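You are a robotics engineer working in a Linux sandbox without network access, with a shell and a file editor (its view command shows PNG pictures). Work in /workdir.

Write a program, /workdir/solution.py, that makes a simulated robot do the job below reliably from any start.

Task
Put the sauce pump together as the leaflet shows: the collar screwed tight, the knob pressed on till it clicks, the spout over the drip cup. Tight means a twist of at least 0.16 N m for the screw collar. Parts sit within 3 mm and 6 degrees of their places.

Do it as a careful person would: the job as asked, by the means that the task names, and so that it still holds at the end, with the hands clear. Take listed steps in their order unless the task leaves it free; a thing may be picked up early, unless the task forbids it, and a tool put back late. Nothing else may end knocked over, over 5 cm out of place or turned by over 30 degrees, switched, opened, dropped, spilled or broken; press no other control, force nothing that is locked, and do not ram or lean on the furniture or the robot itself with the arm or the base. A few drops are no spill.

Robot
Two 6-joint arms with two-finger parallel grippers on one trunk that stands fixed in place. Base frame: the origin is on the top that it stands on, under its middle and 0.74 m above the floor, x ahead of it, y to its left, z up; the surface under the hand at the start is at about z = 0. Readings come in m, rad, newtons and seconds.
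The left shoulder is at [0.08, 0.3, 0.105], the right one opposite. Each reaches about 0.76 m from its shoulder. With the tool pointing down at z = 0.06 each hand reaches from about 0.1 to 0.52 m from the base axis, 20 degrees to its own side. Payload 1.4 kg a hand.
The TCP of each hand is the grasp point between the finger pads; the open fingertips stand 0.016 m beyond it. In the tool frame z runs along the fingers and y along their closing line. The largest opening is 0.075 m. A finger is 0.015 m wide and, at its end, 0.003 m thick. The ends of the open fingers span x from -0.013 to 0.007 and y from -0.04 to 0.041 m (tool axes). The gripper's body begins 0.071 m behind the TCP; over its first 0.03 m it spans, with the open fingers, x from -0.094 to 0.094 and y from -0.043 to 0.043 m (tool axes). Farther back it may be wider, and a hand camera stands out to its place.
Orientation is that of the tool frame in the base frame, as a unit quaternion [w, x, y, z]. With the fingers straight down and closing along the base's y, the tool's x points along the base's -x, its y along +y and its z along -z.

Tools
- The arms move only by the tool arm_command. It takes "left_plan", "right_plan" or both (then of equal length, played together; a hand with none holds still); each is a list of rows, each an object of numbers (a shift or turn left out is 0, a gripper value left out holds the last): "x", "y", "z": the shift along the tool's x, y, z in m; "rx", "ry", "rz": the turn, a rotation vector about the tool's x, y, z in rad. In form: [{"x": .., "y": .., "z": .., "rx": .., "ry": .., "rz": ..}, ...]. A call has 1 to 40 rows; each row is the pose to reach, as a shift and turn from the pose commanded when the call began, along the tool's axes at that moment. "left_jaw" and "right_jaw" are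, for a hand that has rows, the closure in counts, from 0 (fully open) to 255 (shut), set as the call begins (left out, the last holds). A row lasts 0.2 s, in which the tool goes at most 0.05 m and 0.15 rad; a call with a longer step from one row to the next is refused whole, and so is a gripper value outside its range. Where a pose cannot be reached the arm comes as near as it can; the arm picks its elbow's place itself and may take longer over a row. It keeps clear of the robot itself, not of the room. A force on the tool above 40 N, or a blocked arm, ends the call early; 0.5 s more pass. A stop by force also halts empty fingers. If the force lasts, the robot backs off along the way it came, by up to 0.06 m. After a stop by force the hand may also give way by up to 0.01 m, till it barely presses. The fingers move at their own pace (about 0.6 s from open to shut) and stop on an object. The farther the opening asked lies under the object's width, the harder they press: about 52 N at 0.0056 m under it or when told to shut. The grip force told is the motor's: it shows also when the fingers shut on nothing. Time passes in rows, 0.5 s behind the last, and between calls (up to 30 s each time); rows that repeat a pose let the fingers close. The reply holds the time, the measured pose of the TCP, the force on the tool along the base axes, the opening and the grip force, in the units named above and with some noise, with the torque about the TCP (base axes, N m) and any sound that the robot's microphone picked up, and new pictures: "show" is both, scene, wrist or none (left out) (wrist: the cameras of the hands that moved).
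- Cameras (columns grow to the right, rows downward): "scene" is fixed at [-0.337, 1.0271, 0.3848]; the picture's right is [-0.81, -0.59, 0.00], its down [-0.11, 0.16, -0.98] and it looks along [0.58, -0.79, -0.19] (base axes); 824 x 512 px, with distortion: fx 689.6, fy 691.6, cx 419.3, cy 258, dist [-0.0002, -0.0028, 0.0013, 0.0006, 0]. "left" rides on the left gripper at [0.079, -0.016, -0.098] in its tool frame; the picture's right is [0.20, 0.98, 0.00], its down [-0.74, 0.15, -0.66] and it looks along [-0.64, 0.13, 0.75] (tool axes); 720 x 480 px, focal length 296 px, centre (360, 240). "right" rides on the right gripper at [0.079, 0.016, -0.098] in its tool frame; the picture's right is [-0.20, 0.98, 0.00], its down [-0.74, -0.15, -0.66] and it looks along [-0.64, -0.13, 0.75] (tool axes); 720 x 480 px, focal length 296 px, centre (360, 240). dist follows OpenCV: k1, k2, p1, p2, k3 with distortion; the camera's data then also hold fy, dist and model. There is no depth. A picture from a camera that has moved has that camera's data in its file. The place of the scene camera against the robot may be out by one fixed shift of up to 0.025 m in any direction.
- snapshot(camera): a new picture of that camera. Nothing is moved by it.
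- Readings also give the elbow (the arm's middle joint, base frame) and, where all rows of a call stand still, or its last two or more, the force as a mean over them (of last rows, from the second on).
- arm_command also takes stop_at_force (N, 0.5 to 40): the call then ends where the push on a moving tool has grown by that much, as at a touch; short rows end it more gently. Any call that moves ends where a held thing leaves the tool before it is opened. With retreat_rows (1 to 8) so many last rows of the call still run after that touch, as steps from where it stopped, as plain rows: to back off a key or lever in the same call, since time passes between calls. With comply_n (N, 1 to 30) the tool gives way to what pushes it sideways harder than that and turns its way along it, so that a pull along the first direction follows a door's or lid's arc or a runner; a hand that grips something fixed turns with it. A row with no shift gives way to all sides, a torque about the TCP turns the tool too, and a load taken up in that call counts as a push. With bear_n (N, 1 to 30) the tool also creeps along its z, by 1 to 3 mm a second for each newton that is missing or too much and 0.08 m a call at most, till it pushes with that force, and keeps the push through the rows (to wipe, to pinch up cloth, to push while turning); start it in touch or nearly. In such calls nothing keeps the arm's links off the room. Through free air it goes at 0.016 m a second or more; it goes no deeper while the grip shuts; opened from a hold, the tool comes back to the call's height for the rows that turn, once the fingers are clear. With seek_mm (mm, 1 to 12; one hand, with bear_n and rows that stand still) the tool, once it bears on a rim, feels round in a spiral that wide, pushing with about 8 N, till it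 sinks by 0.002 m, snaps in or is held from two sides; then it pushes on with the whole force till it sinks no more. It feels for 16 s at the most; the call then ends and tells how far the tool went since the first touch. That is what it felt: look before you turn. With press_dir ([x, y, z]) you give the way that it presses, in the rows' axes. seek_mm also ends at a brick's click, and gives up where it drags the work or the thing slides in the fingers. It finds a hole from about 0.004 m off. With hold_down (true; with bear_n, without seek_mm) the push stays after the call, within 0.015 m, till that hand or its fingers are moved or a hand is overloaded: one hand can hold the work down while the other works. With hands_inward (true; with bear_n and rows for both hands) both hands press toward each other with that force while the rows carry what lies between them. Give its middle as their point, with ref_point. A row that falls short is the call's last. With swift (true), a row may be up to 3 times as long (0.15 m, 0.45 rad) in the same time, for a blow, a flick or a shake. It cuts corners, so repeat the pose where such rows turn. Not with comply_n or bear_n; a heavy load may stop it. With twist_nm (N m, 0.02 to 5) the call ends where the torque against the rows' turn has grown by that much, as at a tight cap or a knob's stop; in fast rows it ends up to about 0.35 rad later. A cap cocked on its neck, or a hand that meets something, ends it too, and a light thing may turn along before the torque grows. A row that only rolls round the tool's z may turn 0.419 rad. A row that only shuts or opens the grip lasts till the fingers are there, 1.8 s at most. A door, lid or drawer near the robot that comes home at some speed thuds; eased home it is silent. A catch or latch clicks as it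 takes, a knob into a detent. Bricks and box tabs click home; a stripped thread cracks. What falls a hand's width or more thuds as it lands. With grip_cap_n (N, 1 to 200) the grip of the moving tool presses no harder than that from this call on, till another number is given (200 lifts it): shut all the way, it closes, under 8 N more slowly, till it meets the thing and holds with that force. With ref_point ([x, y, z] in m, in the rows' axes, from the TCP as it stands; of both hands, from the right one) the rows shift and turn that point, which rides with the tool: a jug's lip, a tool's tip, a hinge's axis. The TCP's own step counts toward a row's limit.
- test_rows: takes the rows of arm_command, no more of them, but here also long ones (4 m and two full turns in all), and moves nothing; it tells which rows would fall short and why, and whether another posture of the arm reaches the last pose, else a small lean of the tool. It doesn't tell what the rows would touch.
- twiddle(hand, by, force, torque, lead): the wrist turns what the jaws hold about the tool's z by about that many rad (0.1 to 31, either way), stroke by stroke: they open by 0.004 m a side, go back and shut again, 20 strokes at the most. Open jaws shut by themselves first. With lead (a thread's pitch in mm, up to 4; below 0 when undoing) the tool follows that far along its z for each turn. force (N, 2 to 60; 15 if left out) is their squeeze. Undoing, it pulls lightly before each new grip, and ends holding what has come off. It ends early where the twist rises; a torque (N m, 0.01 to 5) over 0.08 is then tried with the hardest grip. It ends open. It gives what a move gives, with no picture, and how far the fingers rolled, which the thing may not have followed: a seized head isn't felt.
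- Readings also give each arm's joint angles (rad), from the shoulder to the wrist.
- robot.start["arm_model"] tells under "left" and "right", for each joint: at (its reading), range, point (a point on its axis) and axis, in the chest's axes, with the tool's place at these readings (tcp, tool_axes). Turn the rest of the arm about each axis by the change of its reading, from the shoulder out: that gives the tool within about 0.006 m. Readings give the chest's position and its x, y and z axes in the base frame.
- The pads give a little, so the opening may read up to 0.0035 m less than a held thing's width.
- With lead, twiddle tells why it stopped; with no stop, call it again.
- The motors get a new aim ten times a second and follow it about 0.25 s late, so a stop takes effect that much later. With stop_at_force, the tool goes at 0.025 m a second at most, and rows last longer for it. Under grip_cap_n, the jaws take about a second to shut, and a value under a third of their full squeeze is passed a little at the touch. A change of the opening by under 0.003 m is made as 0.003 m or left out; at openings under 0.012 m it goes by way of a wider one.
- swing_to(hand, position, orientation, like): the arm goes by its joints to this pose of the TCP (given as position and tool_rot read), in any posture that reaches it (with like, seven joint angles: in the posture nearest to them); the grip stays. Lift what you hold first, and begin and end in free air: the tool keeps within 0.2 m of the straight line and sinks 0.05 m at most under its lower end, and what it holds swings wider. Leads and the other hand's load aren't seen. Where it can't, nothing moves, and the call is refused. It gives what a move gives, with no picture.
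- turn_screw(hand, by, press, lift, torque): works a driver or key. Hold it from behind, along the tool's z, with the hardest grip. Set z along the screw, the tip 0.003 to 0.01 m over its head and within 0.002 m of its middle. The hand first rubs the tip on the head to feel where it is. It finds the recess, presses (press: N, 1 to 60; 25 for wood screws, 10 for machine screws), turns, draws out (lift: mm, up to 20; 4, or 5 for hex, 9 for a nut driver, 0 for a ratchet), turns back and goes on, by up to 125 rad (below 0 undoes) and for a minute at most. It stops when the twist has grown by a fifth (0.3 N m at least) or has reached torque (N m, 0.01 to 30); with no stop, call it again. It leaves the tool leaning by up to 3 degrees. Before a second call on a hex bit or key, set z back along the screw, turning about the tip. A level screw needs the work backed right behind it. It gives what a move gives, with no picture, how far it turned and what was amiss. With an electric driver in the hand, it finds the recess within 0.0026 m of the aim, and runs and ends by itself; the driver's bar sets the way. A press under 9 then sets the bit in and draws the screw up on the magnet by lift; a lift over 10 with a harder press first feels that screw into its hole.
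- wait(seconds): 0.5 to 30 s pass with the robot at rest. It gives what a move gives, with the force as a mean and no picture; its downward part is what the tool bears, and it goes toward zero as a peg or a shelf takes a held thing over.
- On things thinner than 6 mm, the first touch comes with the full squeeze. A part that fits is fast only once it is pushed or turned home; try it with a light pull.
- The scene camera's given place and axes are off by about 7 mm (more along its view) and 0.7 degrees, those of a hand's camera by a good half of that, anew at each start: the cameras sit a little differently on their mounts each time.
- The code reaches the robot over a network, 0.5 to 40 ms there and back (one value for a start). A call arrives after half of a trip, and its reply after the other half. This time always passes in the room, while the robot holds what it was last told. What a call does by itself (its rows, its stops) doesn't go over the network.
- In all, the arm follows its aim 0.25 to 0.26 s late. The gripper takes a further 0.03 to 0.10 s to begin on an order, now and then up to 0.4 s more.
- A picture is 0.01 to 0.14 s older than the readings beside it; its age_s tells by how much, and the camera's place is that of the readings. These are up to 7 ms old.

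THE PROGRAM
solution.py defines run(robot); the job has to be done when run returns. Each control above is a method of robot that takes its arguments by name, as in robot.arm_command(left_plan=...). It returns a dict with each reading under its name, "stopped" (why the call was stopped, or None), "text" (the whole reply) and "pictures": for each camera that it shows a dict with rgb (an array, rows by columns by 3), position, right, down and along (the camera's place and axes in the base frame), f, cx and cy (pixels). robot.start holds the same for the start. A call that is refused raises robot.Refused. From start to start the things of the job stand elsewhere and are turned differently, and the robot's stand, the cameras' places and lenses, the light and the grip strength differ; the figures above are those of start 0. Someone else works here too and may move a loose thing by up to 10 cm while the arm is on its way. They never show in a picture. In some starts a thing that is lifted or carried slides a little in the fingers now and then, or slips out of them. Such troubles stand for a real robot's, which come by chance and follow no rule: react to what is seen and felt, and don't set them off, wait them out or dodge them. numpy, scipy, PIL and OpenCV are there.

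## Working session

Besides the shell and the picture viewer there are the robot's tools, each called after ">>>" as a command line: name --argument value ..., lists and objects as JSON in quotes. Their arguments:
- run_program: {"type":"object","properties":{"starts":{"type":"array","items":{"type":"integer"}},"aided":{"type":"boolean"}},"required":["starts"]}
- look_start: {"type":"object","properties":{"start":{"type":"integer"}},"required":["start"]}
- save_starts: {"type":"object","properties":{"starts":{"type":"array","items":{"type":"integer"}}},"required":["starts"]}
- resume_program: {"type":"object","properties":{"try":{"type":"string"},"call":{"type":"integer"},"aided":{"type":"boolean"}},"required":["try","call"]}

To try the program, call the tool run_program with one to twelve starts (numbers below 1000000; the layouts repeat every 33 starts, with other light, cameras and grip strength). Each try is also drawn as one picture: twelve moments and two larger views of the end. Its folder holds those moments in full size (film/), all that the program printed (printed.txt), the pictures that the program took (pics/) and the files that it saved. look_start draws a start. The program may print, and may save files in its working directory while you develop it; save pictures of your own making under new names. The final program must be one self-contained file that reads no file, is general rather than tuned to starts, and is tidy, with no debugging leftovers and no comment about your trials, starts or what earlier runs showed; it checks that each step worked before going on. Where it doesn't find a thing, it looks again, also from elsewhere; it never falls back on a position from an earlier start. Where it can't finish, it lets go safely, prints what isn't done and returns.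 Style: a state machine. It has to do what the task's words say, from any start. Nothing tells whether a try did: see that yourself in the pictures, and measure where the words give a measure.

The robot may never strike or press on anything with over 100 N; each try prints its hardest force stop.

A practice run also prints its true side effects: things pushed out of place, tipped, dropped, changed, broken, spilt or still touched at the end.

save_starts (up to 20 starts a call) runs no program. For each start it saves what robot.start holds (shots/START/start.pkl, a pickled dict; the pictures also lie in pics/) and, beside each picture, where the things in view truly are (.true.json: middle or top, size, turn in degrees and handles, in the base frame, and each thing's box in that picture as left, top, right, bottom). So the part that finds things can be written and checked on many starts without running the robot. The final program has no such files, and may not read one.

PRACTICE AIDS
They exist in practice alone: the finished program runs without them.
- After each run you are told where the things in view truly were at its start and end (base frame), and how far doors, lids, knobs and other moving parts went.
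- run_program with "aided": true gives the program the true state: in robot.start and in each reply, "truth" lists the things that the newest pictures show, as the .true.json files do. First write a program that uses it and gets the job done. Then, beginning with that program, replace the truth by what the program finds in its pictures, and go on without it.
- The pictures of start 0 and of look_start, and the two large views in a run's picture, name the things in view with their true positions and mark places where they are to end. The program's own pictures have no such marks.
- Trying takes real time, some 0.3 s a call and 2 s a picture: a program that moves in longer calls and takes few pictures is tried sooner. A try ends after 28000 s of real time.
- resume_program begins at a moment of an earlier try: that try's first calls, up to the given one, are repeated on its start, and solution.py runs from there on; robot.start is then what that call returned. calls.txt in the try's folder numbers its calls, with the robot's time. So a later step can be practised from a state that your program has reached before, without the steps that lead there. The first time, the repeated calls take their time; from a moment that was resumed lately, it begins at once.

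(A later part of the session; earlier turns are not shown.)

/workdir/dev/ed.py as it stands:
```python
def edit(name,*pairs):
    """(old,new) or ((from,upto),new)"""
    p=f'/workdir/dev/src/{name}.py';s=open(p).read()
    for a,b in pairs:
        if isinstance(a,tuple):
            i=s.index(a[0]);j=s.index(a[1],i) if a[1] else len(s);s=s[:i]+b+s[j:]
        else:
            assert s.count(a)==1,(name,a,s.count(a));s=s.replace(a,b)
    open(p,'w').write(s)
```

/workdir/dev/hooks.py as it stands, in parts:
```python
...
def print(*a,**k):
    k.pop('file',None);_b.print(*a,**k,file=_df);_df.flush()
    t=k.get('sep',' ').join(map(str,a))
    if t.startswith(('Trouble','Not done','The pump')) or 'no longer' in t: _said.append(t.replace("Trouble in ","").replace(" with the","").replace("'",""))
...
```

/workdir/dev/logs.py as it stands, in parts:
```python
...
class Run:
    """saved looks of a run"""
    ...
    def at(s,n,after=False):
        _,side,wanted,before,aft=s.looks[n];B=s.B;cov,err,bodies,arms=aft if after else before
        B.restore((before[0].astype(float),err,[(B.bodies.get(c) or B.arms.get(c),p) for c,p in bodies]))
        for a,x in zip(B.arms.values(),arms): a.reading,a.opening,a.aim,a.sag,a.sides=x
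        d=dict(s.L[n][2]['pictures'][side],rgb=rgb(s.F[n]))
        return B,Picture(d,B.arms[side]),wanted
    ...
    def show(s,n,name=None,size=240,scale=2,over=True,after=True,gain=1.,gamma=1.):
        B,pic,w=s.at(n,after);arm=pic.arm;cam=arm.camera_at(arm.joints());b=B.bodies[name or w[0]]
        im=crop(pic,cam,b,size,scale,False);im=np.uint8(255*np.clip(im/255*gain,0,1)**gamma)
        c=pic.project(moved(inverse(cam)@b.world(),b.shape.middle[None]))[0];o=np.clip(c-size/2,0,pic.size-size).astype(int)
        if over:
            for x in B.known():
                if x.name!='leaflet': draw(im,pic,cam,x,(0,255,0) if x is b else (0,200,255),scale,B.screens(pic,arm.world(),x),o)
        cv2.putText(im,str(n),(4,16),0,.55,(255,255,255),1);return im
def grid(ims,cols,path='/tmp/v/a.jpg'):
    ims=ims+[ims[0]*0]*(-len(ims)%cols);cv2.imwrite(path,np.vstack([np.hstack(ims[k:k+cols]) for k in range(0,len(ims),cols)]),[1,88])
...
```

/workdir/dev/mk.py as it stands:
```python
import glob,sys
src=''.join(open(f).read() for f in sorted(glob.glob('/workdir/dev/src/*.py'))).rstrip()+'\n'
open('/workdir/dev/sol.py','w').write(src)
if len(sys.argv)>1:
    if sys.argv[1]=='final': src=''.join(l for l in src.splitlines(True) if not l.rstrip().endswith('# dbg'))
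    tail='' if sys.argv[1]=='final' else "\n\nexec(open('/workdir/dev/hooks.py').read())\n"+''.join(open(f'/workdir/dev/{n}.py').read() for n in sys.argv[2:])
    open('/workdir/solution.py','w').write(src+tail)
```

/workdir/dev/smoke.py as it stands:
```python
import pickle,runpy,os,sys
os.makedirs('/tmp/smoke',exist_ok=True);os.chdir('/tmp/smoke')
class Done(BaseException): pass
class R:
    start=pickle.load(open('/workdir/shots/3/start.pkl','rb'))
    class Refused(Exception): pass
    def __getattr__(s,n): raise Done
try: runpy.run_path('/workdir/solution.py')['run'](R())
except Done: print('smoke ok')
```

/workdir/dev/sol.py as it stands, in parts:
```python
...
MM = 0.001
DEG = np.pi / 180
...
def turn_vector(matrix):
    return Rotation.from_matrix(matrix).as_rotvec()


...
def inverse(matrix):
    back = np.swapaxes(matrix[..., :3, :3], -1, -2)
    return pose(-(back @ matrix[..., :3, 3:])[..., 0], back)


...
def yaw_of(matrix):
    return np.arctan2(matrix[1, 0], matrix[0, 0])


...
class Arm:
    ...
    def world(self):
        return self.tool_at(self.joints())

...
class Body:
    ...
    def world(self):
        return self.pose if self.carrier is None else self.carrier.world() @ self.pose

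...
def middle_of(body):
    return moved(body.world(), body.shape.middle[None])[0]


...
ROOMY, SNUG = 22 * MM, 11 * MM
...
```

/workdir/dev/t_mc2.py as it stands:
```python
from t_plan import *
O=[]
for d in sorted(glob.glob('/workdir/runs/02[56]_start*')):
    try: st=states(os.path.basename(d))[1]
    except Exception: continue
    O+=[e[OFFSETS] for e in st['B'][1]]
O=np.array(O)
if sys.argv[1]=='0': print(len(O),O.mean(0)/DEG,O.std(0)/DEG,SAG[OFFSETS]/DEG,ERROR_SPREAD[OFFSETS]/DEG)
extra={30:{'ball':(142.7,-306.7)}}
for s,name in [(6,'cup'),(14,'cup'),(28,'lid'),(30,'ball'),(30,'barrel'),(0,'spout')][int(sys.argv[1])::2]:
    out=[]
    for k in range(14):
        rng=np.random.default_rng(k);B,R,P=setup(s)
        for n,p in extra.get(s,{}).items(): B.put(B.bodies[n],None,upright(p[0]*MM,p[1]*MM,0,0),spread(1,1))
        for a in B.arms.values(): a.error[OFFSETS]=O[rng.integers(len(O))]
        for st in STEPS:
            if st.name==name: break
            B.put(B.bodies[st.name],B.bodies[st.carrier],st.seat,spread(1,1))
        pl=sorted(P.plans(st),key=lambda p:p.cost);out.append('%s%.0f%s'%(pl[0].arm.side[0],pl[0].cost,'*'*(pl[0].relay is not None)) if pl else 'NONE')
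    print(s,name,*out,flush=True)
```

```bash
cd /workdir/dev; export OMP_NUM_THREADS=1; cat > x.py <<'E'
from ed import edit
edit('i_planner',
('        self.belief, self.room, self.bodies = belief, room, belief.bodies\n','        self.belief, self.room, self.bodies, self.slack = belief, room, belief.bodies, 0.0\n'),
('np.interp(far / MM, (1, 4.5, 10, 20)','np.interp((far + self.slack) / MM, (1, 4.5, 10, 20)'),
('''        """The ways to bring a part on: straight to its seat, or else by way of a relay."""''',
'''        """The ways to bring a part on: straight to its seat, or else by way of a relay.

        Where that is hard the fingers open less, and as a last resort they may pass closer by other things.
        """'''),
('for spare in (ROOMY, SNUG):','for spare, self.slack, enough in ((ROOMY, 0.0, 9), (SNUG, 0.0, np.inf), (SNUG, 7 * MM, np.inf)):'),
('plan.cost < 9 for','plan.cost < enough for'))
E
python x.py; python mk.py; (timeout 560 python t_mc2.py 0 > /tmp/mc0.txt 2>&1 &  timeout 560 python t_mc2.py 1 > /tmp/mc1.txt 2>&1; wait); cat /tmp/mc0.txt /tmp/mc1.txt; python mk.py dev devrun; python smoke.py; cp -r src src_028; ls drops.txt resume.txt
```

```text
30 [ 0.04  0.73  0.14  0.88  0.26 -0.13] [0.43 0.45 0.52 2.36 1.   1.67] [0.   0.45 0.65 0.   0.   0.  ] [0.6 0.6 0.7 2.5 2.  2.5]
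6 cup l6* r11* l6* l13* l6* l8* l6* l6* l6* l8* l6* l8* l6* l6*
28 lid r9* l6* r5 l9* r6* r7 r5 r4 r5 r5 r6* r6 r5 r5
30 barrel r1 r1 r1 r2 r1 r1 r1 r1 r1 r1 r1 r1 r1 r1
14 cup l2 l4 l2 l10 l2 l2 l2 l2 l2 l2 l2 l3 l2 l2
30 ball r4 r4 r4 r7 r4 r9 r4 r4 r4 r4 r4 r5 r4 r4
0 spout r7* r7* r7* r8* r7* r7* r7* r7* r7* r7* r7* r7* r7* r7*
smoke ok
ls: cannot access 'drops.txt': No such file or directory
ls: cannot access 'resume.txt': No such file or directory
```

>>> run_program --starts '[92,93,94,96,87,72,80,75]' --aided false

```text
start 92: the program ran to its end; ended at 2109 s after 1345 calls; force stops 0; side effects: none; picture: runs/028_start92/film.png
truly, at the start (base frame, m): pump base middle [0.257, -0.055, 0.019], turned -74.0 degrees; sauce jar middle [0.398, 0.304, 0.05], turned 141.0 degrees; drip cup middle [0.11, 0.078, 0.01], turned -177.0 degrees; pump lid middle [0.376, 0.138, 0.007], turned 19.0 degrees; pump barrel middle [0.186, 0.202, 0.052], turned -158.0 degrees; valve ball middle [0.279, -0.33, 0.008], turned 71.0 degrees; pump spring middle [0.428, -0.342, 0.031], turned -35.0 degrees; pump plunger middle [0.104, -0.143, 0.043], turned -47.0 degrees; portion ring middle [0.376, -0.494, 0.007], turned 23.0 degrees; pump spout middle [0.326, -0.378, 0.077], turned -94.0 degrees; screw collar middle [0.206, -0.349, 0.009], turned 13.0 degrees; pump knob middle [0.135, -0.228, 0.014], turned 176.0 degrees; drying holder middle [0.35, -0.305, 0.029], turned -94.0 degrees; leaflet middle [0.591, -0.042, 0.133], turned -91.0 degrees
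truly, at the end (base frame, m): pump base middle [0.257, -0.054, 0.019], turned -74.0 degrees; sauce jar middle [0.287, -0.046, 0.063], turned -74.0 degrees; drip cup middle [0.194, -0.073, 0.023], turned 106.0 degrees; pump lid middle [0.296, -0.044, 0.117], turned -73.0 degrees; pump barrel middle [0.186, 0.202, 0.052], turned -158.0 degrees; valve ball middle [0.279, -0.33, 0.008], turned 71.0 degrees; pump spring middle [0.428, -0.342, 0.031], turned -35.0 degrees; pump plunger middle [0.104, -0.143, 0.043], turned -47.0 degrees; portion ring middle [0.376, -0.494, 0.007], turned 23.0 degrees; pump spout middle [0.326, -0.378, 0.077], turned -94.0 degrees; screw collar middle [0.206, -0.349, 0.009], turned 13.0 degrees; pump knob middle [0.135, -0.228, 0.014], turned 176.0 degrees; drying holder middle [0.35, -0.305, 0.029], turned -94.0 degrees; leaflet middle [0.591, -0.042, 0.133], turned -91.0 degrees
insert lid: it does not go in | Not done: lid, barrel, ball, spring, plunger, collar, ring, knob, spout (cpu 114 s, 335 MB, 1345 calls)

start 93: the program ran to its end; ended at 1272 s after 824 calls; force stops 0; side effects: none; picture: runs/028_start93/film.png
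truly, at the start (base frame, m): pump base middle [0.303, 0.192, 0.019], turned -85.0 degrees; sauce jar middle [0.418, 0.521, 0.05], turned -159.0 degrees; drip cup middle [0.187, 0.579, 0.01], turned -80.0 degrees; pump lid middle [0.346, 0.355, 0.007], turned 80.0 degrees; pump barrel middle [0.211, 0.416, 0.052], turned 0.0 degrees; valve ball middle [0.289, 0.286, 0.008], turned 39.0 degrees; pump plunger middle [0.16, 0.321, 0.043], turned -2.0 degrees; portion ring middle [0.473, -0.134, 0.007], turned -86.0 degrees; pump spout middle [0.321, -0.112, 0.077], turned -83.0 degrees; screw collar middle [0.369, -0.203, 0.009], turned -35.0 degrees; pump knob middle [0.088, 0.023, 0.014], turned -42.0 degrees; leaflet middle [0.547, 0.159, 0.133], turned -88.0 degrees; drying holder middle [0.33, -0.035, 0.029], turned -83.0 degrees
truly, at the end (base frame, m): pump base middle [0.303, 0.192, 0.019], turned -85.0 degrees; sauce jar middle [0.334, 0.194, 0.063], turned 94.0 degrees; drip cup middle [0.238, 0.186, 0.023], turned -86.0 degrees; pump lid middle [0.334, 0.193, 0.112], turned -86.0 degrees; pump barrel middle [0.356, 0.195, 0.085], turned -88.0 degrees; pump plunger middle [0.356, 0.194, 0.143], turned 153.0 degrees; portion ring middle [0.356, 0.195, 0.152], turned -67.0 degrees; pump spout middle [0.274, 0.189, 0.103], turned -87.0 degrees; screw collar middle [0.356, 0.195, 0.136], turned 88.0 degrees; pump knob middle [0.356, 0.194, 0.187], turned 113.0 degrees; drying holder middle [0.327, -0.033, 0.029], turned -84.0 degrees; leaflet middle [0.547, 0.159, 0.133], turned -88.0 degrees
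approach jar: the jar is not where it was | The pump is put together. (cpu 120 s, 321 MB, 824 calls)

start 94: the program ran to its end; ended at 1224 s after 788 calls; force stops 0; side effects: none; picture: runs/028_start94/film.png
truly, at the start (base frame, m): pump base middle [0.316, -0.188, 0.019], turned 88.0 degrees; sauce jar middle [0.326, 0.0, 0.05], turned 150.0 degrees; drip cup middle [0.195, 0.03, 0.01], turned 100.0 degrees; pump lid middle [0.068, -0.153, 0.007], turned 103.0 degrees; pump barrel middle [0.171, 0.133, 0.052], turned -52.0 degrees; valve ball middle [0.224, -0.428, 0.008], turned 57.0 degrees; pump spring middle [0.464, -0.334, 0.031], turned -170.0 degrees; pump plunger middle [0.196, -0.072, 0.043], turned 119.0 degrees; pump spout middle [0.367, -0.471, 0.077], turned -85.0 degrees; screw collar middle [0.187, -0.333, 0.009], turned -18.0 degrees; drying holder middle [0.378, -0.395, 0.029], turned -85.0 degrees; leaflet middle [0.603, -0.185, 0.133], turned -91.0 degrees
truly, at the end (base frame, m): pump base middle [0.316, -0.188, 0.019], turned 88.0 degrees; sauce jar middle [0.286, -0.187, 0.063], turned 87.0 degrees; drip cup middle [0.382, -0.191, 0.023], turned 87.0 degrees; pump lid middle [0.286, -0.187, 0.112], turned 86.0 degrees; pump barrel middle [0.264, -0.185, 0.085], turned -96.0 degrees; pump plunger middle [0.265, -0.184, 0.142], turned 89.0 degrees; portion ring middle [0.265, -0.185, 0.152], turned -18.0 degrees; pump spout middle [0.347, -0.19, 0.103], turned 86.0 degrees; screw collar middle [0.264, -0.185, 0.136], turned 55.0 degrees; pump knob middle [0.265, -0.184, 0.187], turned 125.0 degrees; drying holder middle [0.375, -0.393, 0.029], turned -86.0 degrees
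approach cup: the jar is not where it was | carry jar: it seems to have slid in the fingers | The pump is put together. (cpu 105 s, 317 MB, 788 calls)

start 96: the program ran to its end; ended at 1139 s after 700 calls; force stops 0; side effects: none; picture: runs/028_start96/film.png
truly, at the start (base frame, m): pump base middle [0.279, -0.196, 0.019], turned -92.0 degrees; sauce jar middle [0.432, -0.031, 0.05], turned -128.0 degrees; drip cup middle [0.275, -0.039, 0.01], turned -97.0 degrees; pump lid middle [0.277, 0.142, 0.007], turned 95.0 degrees; pump barrel middle [0.043, -0.105, 0.052], turned -103.0 degrees; valve ball middle [0.143, -0.305, 0.008], turned -142.0 degrees; pump plunger middle [0.239, -0.36, 0.043], turned -3.0 degrees; pump spout middle [0.292, -0.506, 0.077], turned -98.0 degrees; screw collar middle [0.441, -0.585, 0.009], turned -10.0 degrees; leaflet middle [0.598, -0.346, 0.133], turned -88.0 degrees; drying holder middle [0.321, -0.435, 0.029], turned -98.0 degrees
truly, at the end (base frame, m): pump base middle [0.279, -0.196, 0.019], turned -92.0 degrees; sauce jar middle [0.309, -0.197, 0.063], turned -93.0 degrees; drip cup middle [0.213, -0.194, 0.023], turned 88.0 degrees; pump lid middle [0.309, -0.197, 0.112], turned -94.0 degrees; pump barrel middle [0.331, -0.198, 0.085], turned 174.0 degrees; pump plunger middle [0.332, -0.198, 0.143], turned 35.0 degrees; portion ring middle [0.331, -0.198, 0.152], turned -45.0 degrees; pump spout middle [0.249, -0.193, 0.103], turned -94.0 degrees; screw collar middle [0.331, -0.198, 0.136], turned 58.0 degrees; pump knob middle [0.332, -0.198, 0.187], turned -109.0 degrees; drying holder middle [0.319, -0.433, 0.029], turned -99.0 degrees; leaflet middle [0.598, -0.346, 0.133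], turned -88.0 degrees
approach ball: out of reach | The pump is put together. (cpu 104 s, 320 MB, 700 calls)

start 87: the program ran to its end; ended at 1376 s after 915 calls; force stops 0; side effects: none; picture: runs/028_start87/film.png
truly, at the start (base frame, m): pump base middle [0.324, 0.165, 0.019], turned -89.0 degrees; sauce jar middle [0.476, 0.456, 0.05], turned 88.0 degrees; drip cup middle [0.199, 0.509, 0.01], turned -145.0 degrees; pump lid middle [0.37, 0.35, 0.007], turned -90.0 degrees; pump barrel middle [0.263, 0.405, 0.052], turned 115.0 degrees; valve ball middle [0.322, -0.161, 0.008], turned -131.0 degrees; pump spring middle [0.124, -0.186, 0.031], turned -6.0 degrees; pump plunger middle [0.397, 0.266, 0.043], turned 115.0 degrees; portion ring middle [0.274, 0.022, 0.007], turned -139.0 degrees; pump spout middle [0.378, -0.098, 0.077], turned -88.0 degrees; screw collar middle [0.163, 0.213, 0.009], turned 35.0 degrees; pump knob middle [0.408, -0.227, 0.014], turned 148.0 degrees; leaflet middle [0.558, 0.152, 0.133], turned -86.0 degrees; drying holder middle [0.394, -0.022, 0.029], turned -88.0 degrees
truly, at the end (base frame, m): pump base middle [0.324, 0.165, 0.019], turned -89.0 degrees; sauce jar middle [0.355, 0.165, 0.063], turned 90.0 degrees; drip cup middle [0.259, 0.164, 0.023], turned 91.0 degrees; pump lid middle [0.354, 0.166, 0.112], turned -91.0 degrees; pump barrel middle [0.376, 0.165, 0.085], turned 87.0 degrees; pump plunger middle [0.377, 0.165, 0.143], turned 99.0 degrees; portion ring middle [0.376, 0.165, 0.152], turned -108.0 degrees; pump spout middle [0.294, 0.166, 0.103], turned -90.0 degrees; screw collar middle [0.376, 0.165, 0.136], turned -27.0 degrees; pump knob middle [0.377, 0.165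, 0.187], turned -170.0 degrees; leaflet middle [0.558, 0.152, 0.133], turned -86.0 degrees; drying holder middle [0.393, -0.02, 0.029], turned -89.0 degrees
grasp spring: out of reach | The pump is put together. (cpu 105 s, 321 MB, 915 calls)

start 72: the program ran to its end; ended at 1384 s after 887 calls; force stops 0; side effects: none; picture: runs/028_start72/film.png
truly, at the start (base frame, m): pump base middle [0.354, 0.032, 0.019], turned 104.0 degrees; sauce jar middle [0.281, 0.381, 0.05], turned -31.0 degrees; drip cup middle [0.173, 0.27, 0.01], turned 85.0 degrees; pump lid middle [0.399, 0.221, 0.007], turned 150.0 degrees; pump barrel middle [0.267, 0.183, 0.052], turned 78.0 degrees; valve ball middle [0.31, -0.055, 0.008], turned 16.0 degrees; pump spring middle [0.332, -0.335, 0.031], turned 174.0 degrees; pump plunger middle [0.194, 0.091, 0.043], turned 109.0 degrees; portion ring middle [0.573, -0.263, 0.007], turned 7.0 degrees; pump spout middle [0.334, -0.266, 0.077], turned -81.0 degrees; screw collar middle [0.181, -0.039, 0.009], turned -174.0 degrees; pump knob middle [0.136, -0.156, 0.014], turned 77.0 degrees; drying holder middle [0.341, -0.189, 0.029], turned -81.0 degrees; leaflet middle [0.594, 0.071, 0.133], turned -93.0 degrees
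truly, at the end (base frame, m): pump base middle [0.354, 0.032, 0.019], turned 104.0 degrees; sauce jar middle [0.326, 0.026, 0.063], turned -76.0 degrees; drip cup middle [0.419, 0.049, 0.023], turned 105.0 degrees; pump lid middle [0.326, 0.027, 0.112], turned 104.0 degrees; pump barrel middle [0.305, 0.021, 0.085], turned 102.0 degrees; pump plunger middle [0.305, 0.021, 0.143], turned 125.0 degrees; portion ring middle [0.305, 0.021, 0.152], turned 65.0 degrees; pump spout middle [0.385, 0.043, 0.103], turned 105.0 degrees; screw collar middle [0.305, 0.021, 0.136], turned -166.0 degrees; pump knob middle [0.305, 0.021, 0.187], turned 120.0 degrees; drying holder middle [0.34, -0.192, 0.029], turned -83.0 degrees; leaflet middle [0.594, 0.071, 0.133], turned -93.0 degrees
approach cup: the robot would not take it in this way | insert barrel: it does not go in | carry plunger: it seems to have slid in the fingers | The pump is put together. (cpu 116 s, 305 MB, 887 calls)

start 80: the program ran to its end; ended at 1163 s after 740 calls; force stops 0; side effects: none; picture: runs/028_start80/film.png
truly, at the start (base frame, m): pump base middle [0.292, 0.187, 0.019], turned -91.0 degrees; sauce jar middle [0.516, 0.499, 0.05], turned -82.0 degrees; drip cup middle [0.157, 0.338, 0.01], turned -36.0 degrees; pump lid middle [0.403, 0.366, 0.007], turned -149.0 degrees; pump barrel middle [0.188, 0.479, 0.052], turned 94.0 degrees; pump spring middle [0.219, 0.032, 0.031], turned -54.0 degrees; pump plunger middle [0.439, 0.209, 0.043], turned 141.0 degrees; portion ring middle [0.216, -0.081, 0.007], turned -22.0 degrees; pump spout middle [0.369, -0.196, 0.077], turned -90.0 degrees; screw collar middle [0.087, 0.133, 0.009], turned -42.0 degrees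; pump knob middle [0.14, -0.176, 0.014], turned 42.0 degrees; drying holder middle [0.386, -0.121, 0.029], turned -90.0 degrees; leaflet middle [0.594, 0.165, 0.133], turned -92.0 degrees
truly, at the end (base frame, m): pump base middle [0.292, 0.187, 0.019], turned -91.0 degrees; sauce jar middle [0.323, 0.186, 0.063], turned -91.0 degrees; drip cup middle [0.227, 0.188, 0.023], turned -91.0 degrees; pump lid middle [0.322, 0.186, 0.112], turned -92.0 degrees; pump barrel middle [0.344, 0.185, 0.085], turned -4.0 degrees; pump plunger middle [0.345, 0.185, 0.143], turned -117.0 degrees; portion ring middle [0.345, 0.185, 0.152], turned 25.0 degrees; pump spout middle [0.261, 0.189, 0.103], turned -92.0 degrees; screw collar middle [0.344, 0.185, 0.136], turned -18.0 degrees; pump knob middle [0.345, 0.185, 0.187], turned 132.0 degrees; drying holder middle [0.384, -0.125, 0.029], turned -90.0 degrees
approach jar: the jar is not where it was | check plunger: it does not sit right | The pump is put together. (cpu 93 s, 327 MB, 740 calls)

start 75: the program ran to its end; ended at 683 s after 450 calls; force stops 0; side effects: none; picture: runs/028_start75/film.png
truly, at the start (base frame, m): pump base middle [0.229, -0.3, 0.019], turned -91.0 degrees; sauce jar middle [0.264, 0.051, 0.05], turned 157.0 degrees; drip cup middle [0.027, -0.132, 0.01], turned 127.0 degrees; pump lid middle [0.289, -0.112, 0.007], turned -82.0 degrees; pump barrel middle [0.164, -0.169, 0.052], turned 107.0 degrees; valve ball middle [0.134, -0.393, 0.008], turned 68.0 degrees; pump plunger middle [0.261, -0.567, 0.043], turned -162.0 degrees; portion ring middle [0.375, -0.379, 0.007], turned 156.0 degrees; pump spout middle [0.349, -0.611, 0.077], turned -84.0 degrees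; screw collar middle [0.169, -0.45, 0.009], turned -5.0 degrees; pump knob middle [0.114, -0.679, 0.014], turned 59.0 degrees; leaflet middle [0.522, -0.361, 0.133], turned -89.0 degrees; drying holder middle [0.359, -0.535, 0.029], turned -84.0 degrees
truly, at the end (base frame, m): pump base middle [0.229, -0.3, 0.019], turned -91.0 degrees; sauce jar middle [0.264, 0.051, 0.05], turned 157.0 degrees; pump lid middle [0.289, -0.112, 0.007], turned -82.0 degrees; pump barrel middle [0.164, -0.169, 0.052], turned 107.0 degrees; valve ball middle [0.134, -0.393, 0.008], turned 68.0 degrees; pump spring middle [0.19, -0.594, 0.031], turned 34.0 degrees; pump plunger middle [0.261, -0.567, 0.043], turned -162.0 degrees; portion ring middle [0.375, -0.379, 0.007], turned 156.0 degrees; pump spout middle [0.349, -0.611, 0.077], turned -84.0 degrees; screw collar middle [0.169, -0.45, 0.009], turned -5.0 degrees; pump knob middle [0.114, -0.679, 0.014], turned 59.0 degrees; drying holder middle [0.359, -0.535, 0.029], turned -84.0 degrees; leaflet middle [0.522, -0.361, 0.133], turned -89.0 degrees
approach cup: the cup is not where it was | carry cup: no way to its place | check cup: the cup is not where it was | approach cup: the cup is not where it was | choose cup: no hand can bring it in | Not done: cup, jar, lid, barrel, ball, spring, plunger, collar, ring, knob, spout (cpu 195 s, 340 MB, 450 calls)
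```

```bash
cd /workdir/runs; sed -n '/  lid /,$p' 028_start92/dbg.txt | head -64 | cut -c1-150
```

```text
  lid right cost 2.7 tilt 37 relay False
223 #160 approach
   align [-1.45 -1.84 -2.45] 0.9 lid0.53/363 bar0.55/187
   align [0.26 1.33 4.45] 0.8 lid0.50/340 bar0.55/193
   align [-1.55  0.24 -1.22] 0.3 lid0.52/342 bar0.55/191
244 #174 grasp
   at grip [-0.82  1.57 -0.86] [-0.4  -0.13 -0.48] lid0.41/347 bar0.55/153
   at grip [-3.35 -2.12 -1.5 ] [ 0.47 -0.36  0.1 ] lid0.38/347 bar0.58/134
   at grip [3.54 2.43 1.78] [-0.32  0.33  0.24] lid0.44/367 bar0.52/165
   opening 57.3 of 58.0 39.7
254 #182 lift
   held [-0.03  0.43  3.59  0.13 -0.15 -0.04] lid0.42/316 bar0.54/250 hold 0.49/0.49
255 #184 carry
261 #187 insert
   align [ 0.6  -0.8   0.04] 0.3 lid0.40/318 bas0.58/41 jar0.38/137 hold 0.44/0.44
   align [0.   1.28 0.3 ] 0.4 lid0.38/316 bas0.63/39 jar0.41/130 hold 0.42/0.43
   align [-0.7  -0.63 -0.76] 0.6 lid0.38/315 bas0.58/41 jar0.39/136 hold 0.43/0.43
   align [-0.06  0.09  0.96] 0.4 lid0.39/317 bas0.58/40 jar0.39/131 hold 0.43/0.43
   to 9.5: 8.7 [0.4  0.79] [ 0.25 -0.12 -0.25] -0.1 N
   to 4.7: 7.6 [1.71 0.73] [ 0.38 -0.47 -0.46] 9.9 N
   to 17.0: 17.6 [2.33 1.22] [ 0.31 -0.49 -0.6 ] -3.1 N
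   align [-0.14  0.16 -0.46] 0.1 lid0.38/318 bas0.63/37 jar0.40/131 hold 0.44/0.44
   to 9.5: 9.3 [-0.06 -0.  ] [-0.08 -0.    0.09] -0.4 N
   to 5.3: 7.7 [ 1.01 -0.45] [-0.14 -0.56 -0.17] 6.8 N
   to 4.0: 7.1 [ 1.41 -0.89] [-0.27 -1.19 -0.24] 9.3 N
   to 17.0: 16.9 [ 1.19 -0.05] [-0.53 -1.15 -0.2 ] -2.6 N
   align [-0.55  0.82 -0.12] 0.4 lid0.37/316 bas0.59/39 jar0.42/131 hold 0.42/0.42
   align [-0.31 -0.37  0.44] 0.3 lid0.40/317 bas0.58/38 jar0.45/135 hold 0.44/0.45
   to 9.5: 8.7 [ 0.54 -1.31] [ 0.23  0.1  -0.32] 0.2 N
   to 4.7: 6.2 [1.06 0.58] [ 0.85 -0.06 -0.25] 8.3 N
   to 4.0: 5.9 [0.87 1.81] [ 1.44 -0.27 -0.05] 9.0 N
   seen 7.1 lid0.36/299 bas0.46/43 jar0.24/119
   to 4.0: 6.5 [0.98 3.23] [ 2.14 -0.66  0.04] 11.8 N
   to 17.0: 15.6 [1.49 2.67] [ 2.18 -0.6  -0.2 ] -3.2 N
   align [-0.09 -2.05 -0.06] 0.6 lid0.40/317 bas0.45/38 jar0.40/136 hold 0.44/0.44
   align [-0.58  1.1  -0.11] 0.1 lid0.38/317 bas0.60/43 jar0.41/127 hold 0.43/0.43
   align [ 0.88 -0.86 -0.52] 0.2 lid0.38/320 bas0.53/40 jar0.44/136 hold 0.42/0.42
   align [-0.99  0.1  -0.52] 0.4 lid0.38/318 bas0.60/42 jar0.37/128 hold 0.42/0.42
   to 9.5: 9.4 [-1.08  1.2 ] [-0.16 -0.12  0.32] -0.0 N
   to 5.4: 8.2 [-0.87  1.79] [-0.08 -0.5   0.22] 9.0 N
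   to 17.0: 16.5 [-0.74  1.45] [-0.18 -0.29 -0.3 ] -2.7 N
   align [-0.03  0.71 -0.41] 0.4 lid0.40/316 bas0.53/39 jar0.42/132 hold 0.44/0.44
   align [-1.31 -1.09 -0.97] 0.3 lid0.40/316 bas0.47/39 jar0.37/132 hold 0.44/0.44
   align [ 0.98  0.4  -0.22] 0.1 lid0.40/315 bas0.41/38 jar0.30/137 hold 0.45/0.45
   align [-0.74 -0.72  0.11] 0.4 lid0.39/316 bas0.47/36 jar0.39/137 hold 0.45/0.45
   to 9.5: 10.4 [-0.36 -0.64] [ 0.37 -0.32 -0.25] -0.5 N
   to 6.4: 8.2 [ 0.75 -0.66] [ 0.35 -0.59 -0.38] 5.3 N
   to 4.2: 7.4 [ 1.02 -1.16] [ 0.35 -0.98 -0.52] 10.1 N
   to 17.0: 16.5 [ 2.18 -0.96] [ 0.27 -0.84 -0.68] -3.8 N
   align [ 1.29 -0.27  0.14] 0.3 lid0.39/317 bas0.59/39 jar0.41/138 hold 0.44/0.44
   align [ 0.2  -0.81  0.78] 0.2 lid0.38/318 bas0.68/40 jar0.41/141 hold 0.44/0.44
   align [-0.17  0.34 -0.11] 0.2 lid0.37/317 bas0.56/43 jar0.43/127 hold 0.43/0.43
   to 9.5: 8.5 [-0.23  1.09] [-0.09 -0.12 -0.07] 0.3 N
   to 4.5: 7.8 [0.56 2.02] [ 0.   -0.6  -0.17] 6.5 N
   to 17.0: 17.0 [0.66 2.64] [-0.15 -0.5  -0.47] -3.0 N
   align [ 0.08  0.65 -2.19] 0.5 lid0.37/317 bas0.52/53 jar0.44/126 hold 0.41/0.41
   align [-0.   -0.32  1.62] 0.2 lid0.39/313 bas0.65/39 jar0.45/139 hold 0.43/0.43
   to 9.5: 8.6 [0.43 0.11] [-0.    0.06 -0.09] -0.5 N
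   to 4.6: 7.9 [1.07 0.76] [ 0.45 -0.29 -0.17] 8.7 N
   to 17.0: 16.2 [1.79 0.67] [ 0.46 -0.28 -0.18] -2.7 N
   align [-0.59 -2.28 -0.38] 0.2 lid0.41/314 bas0.51/35 jar0.41/132 hold 0.45/0.45
   align [ 0.24  1.01 -0.27] 0.2 lid0.38/313 bas0.41/40 jar0.40/132 hold 0.44/0.44
   align [-0.33  0.12  0.59] 0.1 lid0.39/313 bas0.38/37 jar0.43/139 hold 0.45/0.45
   to 9.5: 8.2 [-0.05  1.02] [ 0.03 -0.07 -0.01] -0.1 N
```

```bash
cd /workdir/runs; cat 028_start75/dbg.txt | cut -c1-150 | head -100
```

```text
0 #0 begin
6 #4 survey
  missing []
80 #82 resume
80 #82 choose
  cup right cost 2.4 tilt 22 relay False
80 #82 approach
Trouble in 'approach' with the cup: the cup is not where it was
115 #85 back_away
117 #86 resume
117 #86 find_again
  found cup [-58.34   1.64   8.95] [ -30.29 -129.12    8.95] [-0.05  0.01 -1.  ]
152 #107 resume
152 #107 choose
  cup right cost 17.5 tilt 36 relay True
152 #108 approach
   align [0.97 0.18 0.41] 0.5 cup0.54/133
180 #118 grasp
   at grip [-0.91  0.96  0.4 ] [-0.87  1.88 -0.22] cup0.48/126
   opening 57.8 of 58.0 28.4
184 #121 lift
   held [-0.38  3.59 -0.67  2.97 -1.21 -0.08] cup0.38/98 hold 0.41/0.54
186 #123 carry
Trouble in 'carry' with the cup: no way to its place
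218 #125 take_up
   examined 0.34/0.81 [ 2.7   0.42 -4.35 -2.2   0.01 -0.5 ]
263 #137 resume
263 #137 carry
269 #140 insert
   align [-0.98 -0.66 -0.66] 0.7 cup0.42/111 hold 0.49/0.50
   align [ 0.53  0.78 -0.13] 0.3 cup0.45/111 hold 0.52/0.52
   align [-0.25 -0.35 -0.11] 0.1 cup0.43/111 hold 0.51/0.51
   to 1.5: 2.8 [0.61 0.89] [ 0.38 -0.12 -0.21] 0.5 N
   to -1.2: 2.1 [1.9 3.3] [ 1.23 -0.58 -0.49] 1.7 N
   to -1.9: 2.1 [3.91 5.86] [ 2.36 -1.3  -0.97] 1.8 N
   seen 2.0 cup0.59/112
   to -2.0: 2.0 [5.43 7.57] [ 3.11 -1.63 -1.22] 1.2 N
287 #151 release
292 #154 check
292 #155 choose
  cup left cost 14.0 tilt 7 relay True
292 #156 approach
   align [0.18 1.06 0.95] 0.3 cup0.60/123
307 #164 grasp
   at grip [-0.81 -0.2  -2.45] [-0.27 -0.38 -0.13] cup0.54/127
   at grip [-0.98 -0.79  0.48] [-0.02 -0.58 -0.22] cup0.54/125
   opening 57.4 of 58.0 29.1
313 #169 lift
   held [ 0.68  1.24 -0.32 -1.07 -0.61  0.53] cup0.54/111 hold 0.68/0.73
315 #171 carry
321 #174 insert
   align [ 0.08 -0.99  0.01] 0.4 cup0.43/111 hold 0.56/0.64
   align [0.03 0.84 0.18] 0.4 cup0.43/112 hold 0.56/0.65
   align [-0.01 -0.5  -0.19] 0.2 cup0.41/110 hold 0.55/0.55
   to 1.5: 1.7 [-0.19 -0.59] [ 0.23 -0.01 -0.08] 0.4 N
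   to -2.3: 1.0 [-1.22  0.53] [0.71 0.33 0.14] 13.0 N
   seen 1.0 cup0.45/114
   to -3.0: 0.8 [-3.39  2.44] [1.12 0.87 0.32] 17.3 N
336 #185 release
342 #188 check
Trouble in 'check' with the cup: the cup is not where it was
342 #189 back_away
344 #190 resume
344 #190 find_again
  found cup [118.94  30.95  10.76] [288.94 390.95  10.76] [-0.08  0.    1.  ]
367 #209 resume
367 #209 choose
  cup left cost 5.8 tilt 5 relay True
367 #210 approach
Trouble in 'approach' with the cup: the cup is not where it was
381 #215 back_away
383 #216 resume
383 #216 find_again
  found cup [-180.51   41.76   25.77] [108.43 432.7   25.77] [ 0.01 -0.98 -0.19]
412 #237 resume
412 #237 choose
  cup left cost 15.1 tilt 4 relay True
412 #238 approach
Trouble in 'approach' with the cup: the cup is not where it was
422 #241 back_away
424 #242 resume
424 #242 find_again
  found cup [133.    -6.37  24.96] [241.43 426.33  24.96] [ 0.01 -1.    0.01]
447 #262 resume
447 #262 choose
  cup left cost 14.0 tilt 45 relay True
447 #263 approach
   align [ 2.54 10.48  0.22] 1.9 cup0.39/156
Trouble in 'approach' with the cup: the cup is not where it was
469 #274 back_away
472 #275 resume
472 #275 find_again
501 #296 survey
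  missing []
574 #375 resume
574 #375 choose
  cup right cost 11.0 tilt 37 relay True
574 #376 approach
Trouble in 'approach' with the cup: the cup is not where it was
588 #379 back_away
```

```bash
cd /workdir/dev; export OMP_NUM_THREADS=1; sed -n '/  jar /,/  lid /p' ../runs/028_start92/dbg.txt | tail -22 | cut -c1-150; grep -n "Trouble\|choose\|relay\|give_up\|examined" ../runs/028_start92/dbg.txt | tail -32 | cut -c1-100 | tr '\n' ';'; python - <<'E'
from logs import *
R=Run('028_start92');ns=sorted(R.looks)
for n in [n for n in ns if 140<n<230][::3]+ns[-3:]:
    B,pic,w=R.at(n,True);print(n,*['%s %s %.1f'%(k,(middle_of(B.bodies[k])/MM).round(1),yaw_of(B.bodies[k].world())/DEG) for k in ('base','jar','lid')],(inverse(B.bodies['base'].world())@B.bodies['jar'].world())[:3,3]/MM)
E
```

```text
178 #133 lift
   held [-0.16 -0.6  -0.82  0.25  0.18  0.31] jar0.44/302 lid0.42/10 hold 0.44/0.46
179 #135 carry
193 #142 insert
   align [ 0.89 -0.59 -0.97] 0.4 jar0.47/282 bas0.38/312 hold 0.44/0.44
   align [-1.16 -0.08  0.09] 0.3 jar0.46/278 bas0.39/324 hold 0.43/0.43
   align [-0.04  0.41 -0.9 ] 0.4 jar0.45/280 bas0.39/312 hold 0.43/0.43
   to 25.7: 25.9 [-0.87  0.28] [ 0.15  0.31 -0.17] 0.1 N
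   to 21.9: 22.5 [-1.08 -0.23] [ 0.17  0.19 -0.15] 0.0 N
   to 18.5: 19.2 [-0.96 -0.37] [ 0.2  -0.05 -0.02] -0.1 N
   seen 19.0 jar0.44/282 bas0.41/329
   to 15.0: 15.3 [ 0.17 -0.57] [ 0.21 -0.09  0.3 ] -2.0 N
   to 4.0: 4.5 [ 0.4  -0.84] [-0.15 -0.14  0.29] -0.6 N
   to 0.5: 2.0 [ 0.14 -0.49] [-0.15 -0.14  0.19] 0.6 N
   to -2.0: 1.1 [-0.58 -0.72] [-0.26 -0.16  0.19] 5.4 N
218 #156 release
223 #159 check
   seated [ 0.4  -0.88  0.28 -0.11 -0.01  0.16] bas0.43/355 jar0.31/406 
The jar is in place.
223 #160 resume
223 #160 choose
  lid right cost 2.7 tilt 37 relay False
30:160 #119 choose;31:  jar left cost 0.9 tilt 7 relay False;59:223 #160 choose;60:  lid right cost 2.7 tilt 37 relay False;126:Trouble in 'insert' with the lid: it does not go in;128:   examined 0.56/0.57 [-0.06 -0.01  0.01  0.    0.18  0.04];184:Trouble in 'insert' with the lid: it does not go in;186:   examined 0.56/0.57 [-0.02 -0.02  0.04 -0.09  0.1   0.1 ];241:Trouble in 'insert' with the lid: it does not go in;243:   examined 0.54/0.54 [-0.1  -0.   -0.03 -0.08  0.49  0.05];293:Trouble in 'insert' with the lid: it does not go in;295:   examined 0.57/0.57 [ 0.04 -0.01 -0.01 -0.04  0.14  0.04];344:Trouble in 'insert' with the lid: it does not go in;346:   examined 0.53/0.53 [ 0.08 -0.   -0.09 -0.05  0.05 -0.01];399:Trouble in 'insert' with the lid: it does not go in;401:   examined 0.48/0.48 [ 0.03 -0.01 -0.12 -0.03  0.69 -0.03];450:Trouble in 'insert' with the lid: it does not go in;452:   examined 0.43/0.43 [ 0.01 -0.01 -0.03 -0.05  0.03 -0.03];503:Trouble in 'insert' with the lid: it does not go in;505:   examined 0.62/0.63 [-0.03  0.02  0.03 -0.02  0.08 -0.06];553:Trouble in 'insert' with the lid: it does not go in;555:   examined 0.51/0.57 [ 1.65  0.09 13.99  0.55 10.46  0.56];607:Trouble in 'insert'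 with the lid: it does not go in;609:   examined 0.52/0.58 [-0.61  0.13 -1.74 -0.27 -1.7  -0.05];660:Trouble in 'insert' with the lid: it does not go in;662:   examined 0.52/0.56 [ 1.02  0.12 12.08  0.39  8.72  0.41];715:Trouble in 'insert' with the lid: it does not go in;717:   examined 0.50/0.56 [-1.01 -0.04 -3.71 -0.22 -3.48 -0.09];764:Trouble in 'insert' with the lid: it does not go in;766:   examined 0.50/0.55 [ 0.16  0.13 10.46  0.26  7.06  0.32];822:Trouble in 'insert' with the lid: it does not go in;823:2098 #1336 give_up;142 base [257.7 -53.4  18.4] -73.6 jar [284.7 -44.6 107.8] -74.2 lid [374.3 141.6   6.9] 19.6 [-0.7  28.34 57.85]
148 base [257.6 -53.3  18.2] -73.5 jar [286.4 -44.5  92. ] -73.7 lid [374.2 141.6   6.9] 19.6 [-0.31 30.18 42.1 ]
167 base [257.5 -53.2  18.2] -73.6 jar [285.4 -45.2  62.9] -73.4 lid [375.1 141.7   6.8] 19.5 [ 0.4  29.12 13.08]
173 base [257.6 -53.3  18.2] -73.6 jar [285.5 -45.3  62.9] -73.4 lid [375.  142.    6.8] 19.5 [ 0.41 29.12 13.08]
180 base [257.7 -53.3  18.2] -73.6 jar [285.6 -45.3  62.9] -73.4 lid [375.1 141.8   6.9] 19.5 [ 0.41 29.12 13.08]
190 base [257.9 -53.   18.1] -73.6 jar [286.  -44.7  63.3] -73.6 lid [286.4 -45.3 126.4] -73.8 [ 0.08 29.45 13.56]
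196 base [257.8 -53.1  18.1] -73.6 jar [285.9 -44.6  63.5] -73.6 lid [285.6 -44.5 127.5] -73.8 [ 0.05 29.53 13.76]
209 base [258.4 -53.1  18.1] -73.5 jar [286.6 -44.4  63.1] -73.6 lid [286.8 -44.4 126.5] -73.8 [ 0.02 29.79 13.36]
219 base [259.2 -52.7  18.1] -73.4 jar [287.7 -44.5  62.9] -73.9 lid [286.  -43.4 125.8] -74.0 [ 0.47 29.91 13.17]
228 base [259.4 -53.   18.1] -73.7 jar [287.7 -44.4  63. ] -73.9 lid [287.2 -42.6 125.6] -71.9 [ 0.03 29.89 13.31]
1328 base [257.  -53.3  18.1] -72.5 jar [285.6 -44.4  62.5] -74.4 lid [284.8 -45.3 124.8] -72.2 [ 0.19 29.97 12.82]
1330 base [257.  -53.2  18.1] -72.5 jar [285.6 -44.3  62.6] -74.1 lid [281.9 -43.7 126. ] -72.3 [ 0.14 30.   12.84]
1332 base [256.9 -53.2  18.1] -72.4 jar [285.4 -44.3  62.6] -74.2 lid [284.3 -44.6 124.8] -72.1 [ 0.14 29.95 12.86]
```

```bash
cd /workdir/dev; export OMP_NUM_THREADS=1; python - <<'E'
from logs import *
R=Run('028_start92');ns=[n for n in sorted(R.looks) if 180<n<215];print(ns)
ims=[R.show(n,'lid',330,2,over=o) for n in (ns[0],ns[5]) for o in (False,True)]
grid(ims,2)
for n in ns:
    B,pic,w=R.at(n,True);p=B.bodies['lid'].pose;print(n,p[:3,3]/MM,turn_vector(p[:3,:3])/DEG)
E
```

```text
[184, 187, 190, 192, 194, 196, 201, 207, 209, 213]
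184 [ 4.17  0.03 17.64] [ 105.82 -105.85  -35.95]
187 [ 4.15 -0.01 17.63] [ 105.92 -105.97  -36.  ]
190 [ 4.14 -0.03 17.62] [ 105.93 -106.05  -36.03]
192 [ 4.14 -0.   17.6 ] [ 105.9  -106.13  -36.04]
194 [ 4.17 -0.02 17.61] [ 105.92 -106.11  -36.1 ]
196 [ 4.18 -0.04 17.6 ] [ 105.96 -106.07  -36.16]
201 [ 4.19 -0.03 17.58] [ 105.92 -106.05  -36.17]
207 [ 4.19 -0.02 17.56] [ 105.91 -106.06  -36.17]
209 [ 4.18 -0.03 17.56] [ 105.92 -106.05  -36.18]
213 [ 4.23 -0.01 17.54] [ 105.89 -106.04  -36.11]
```

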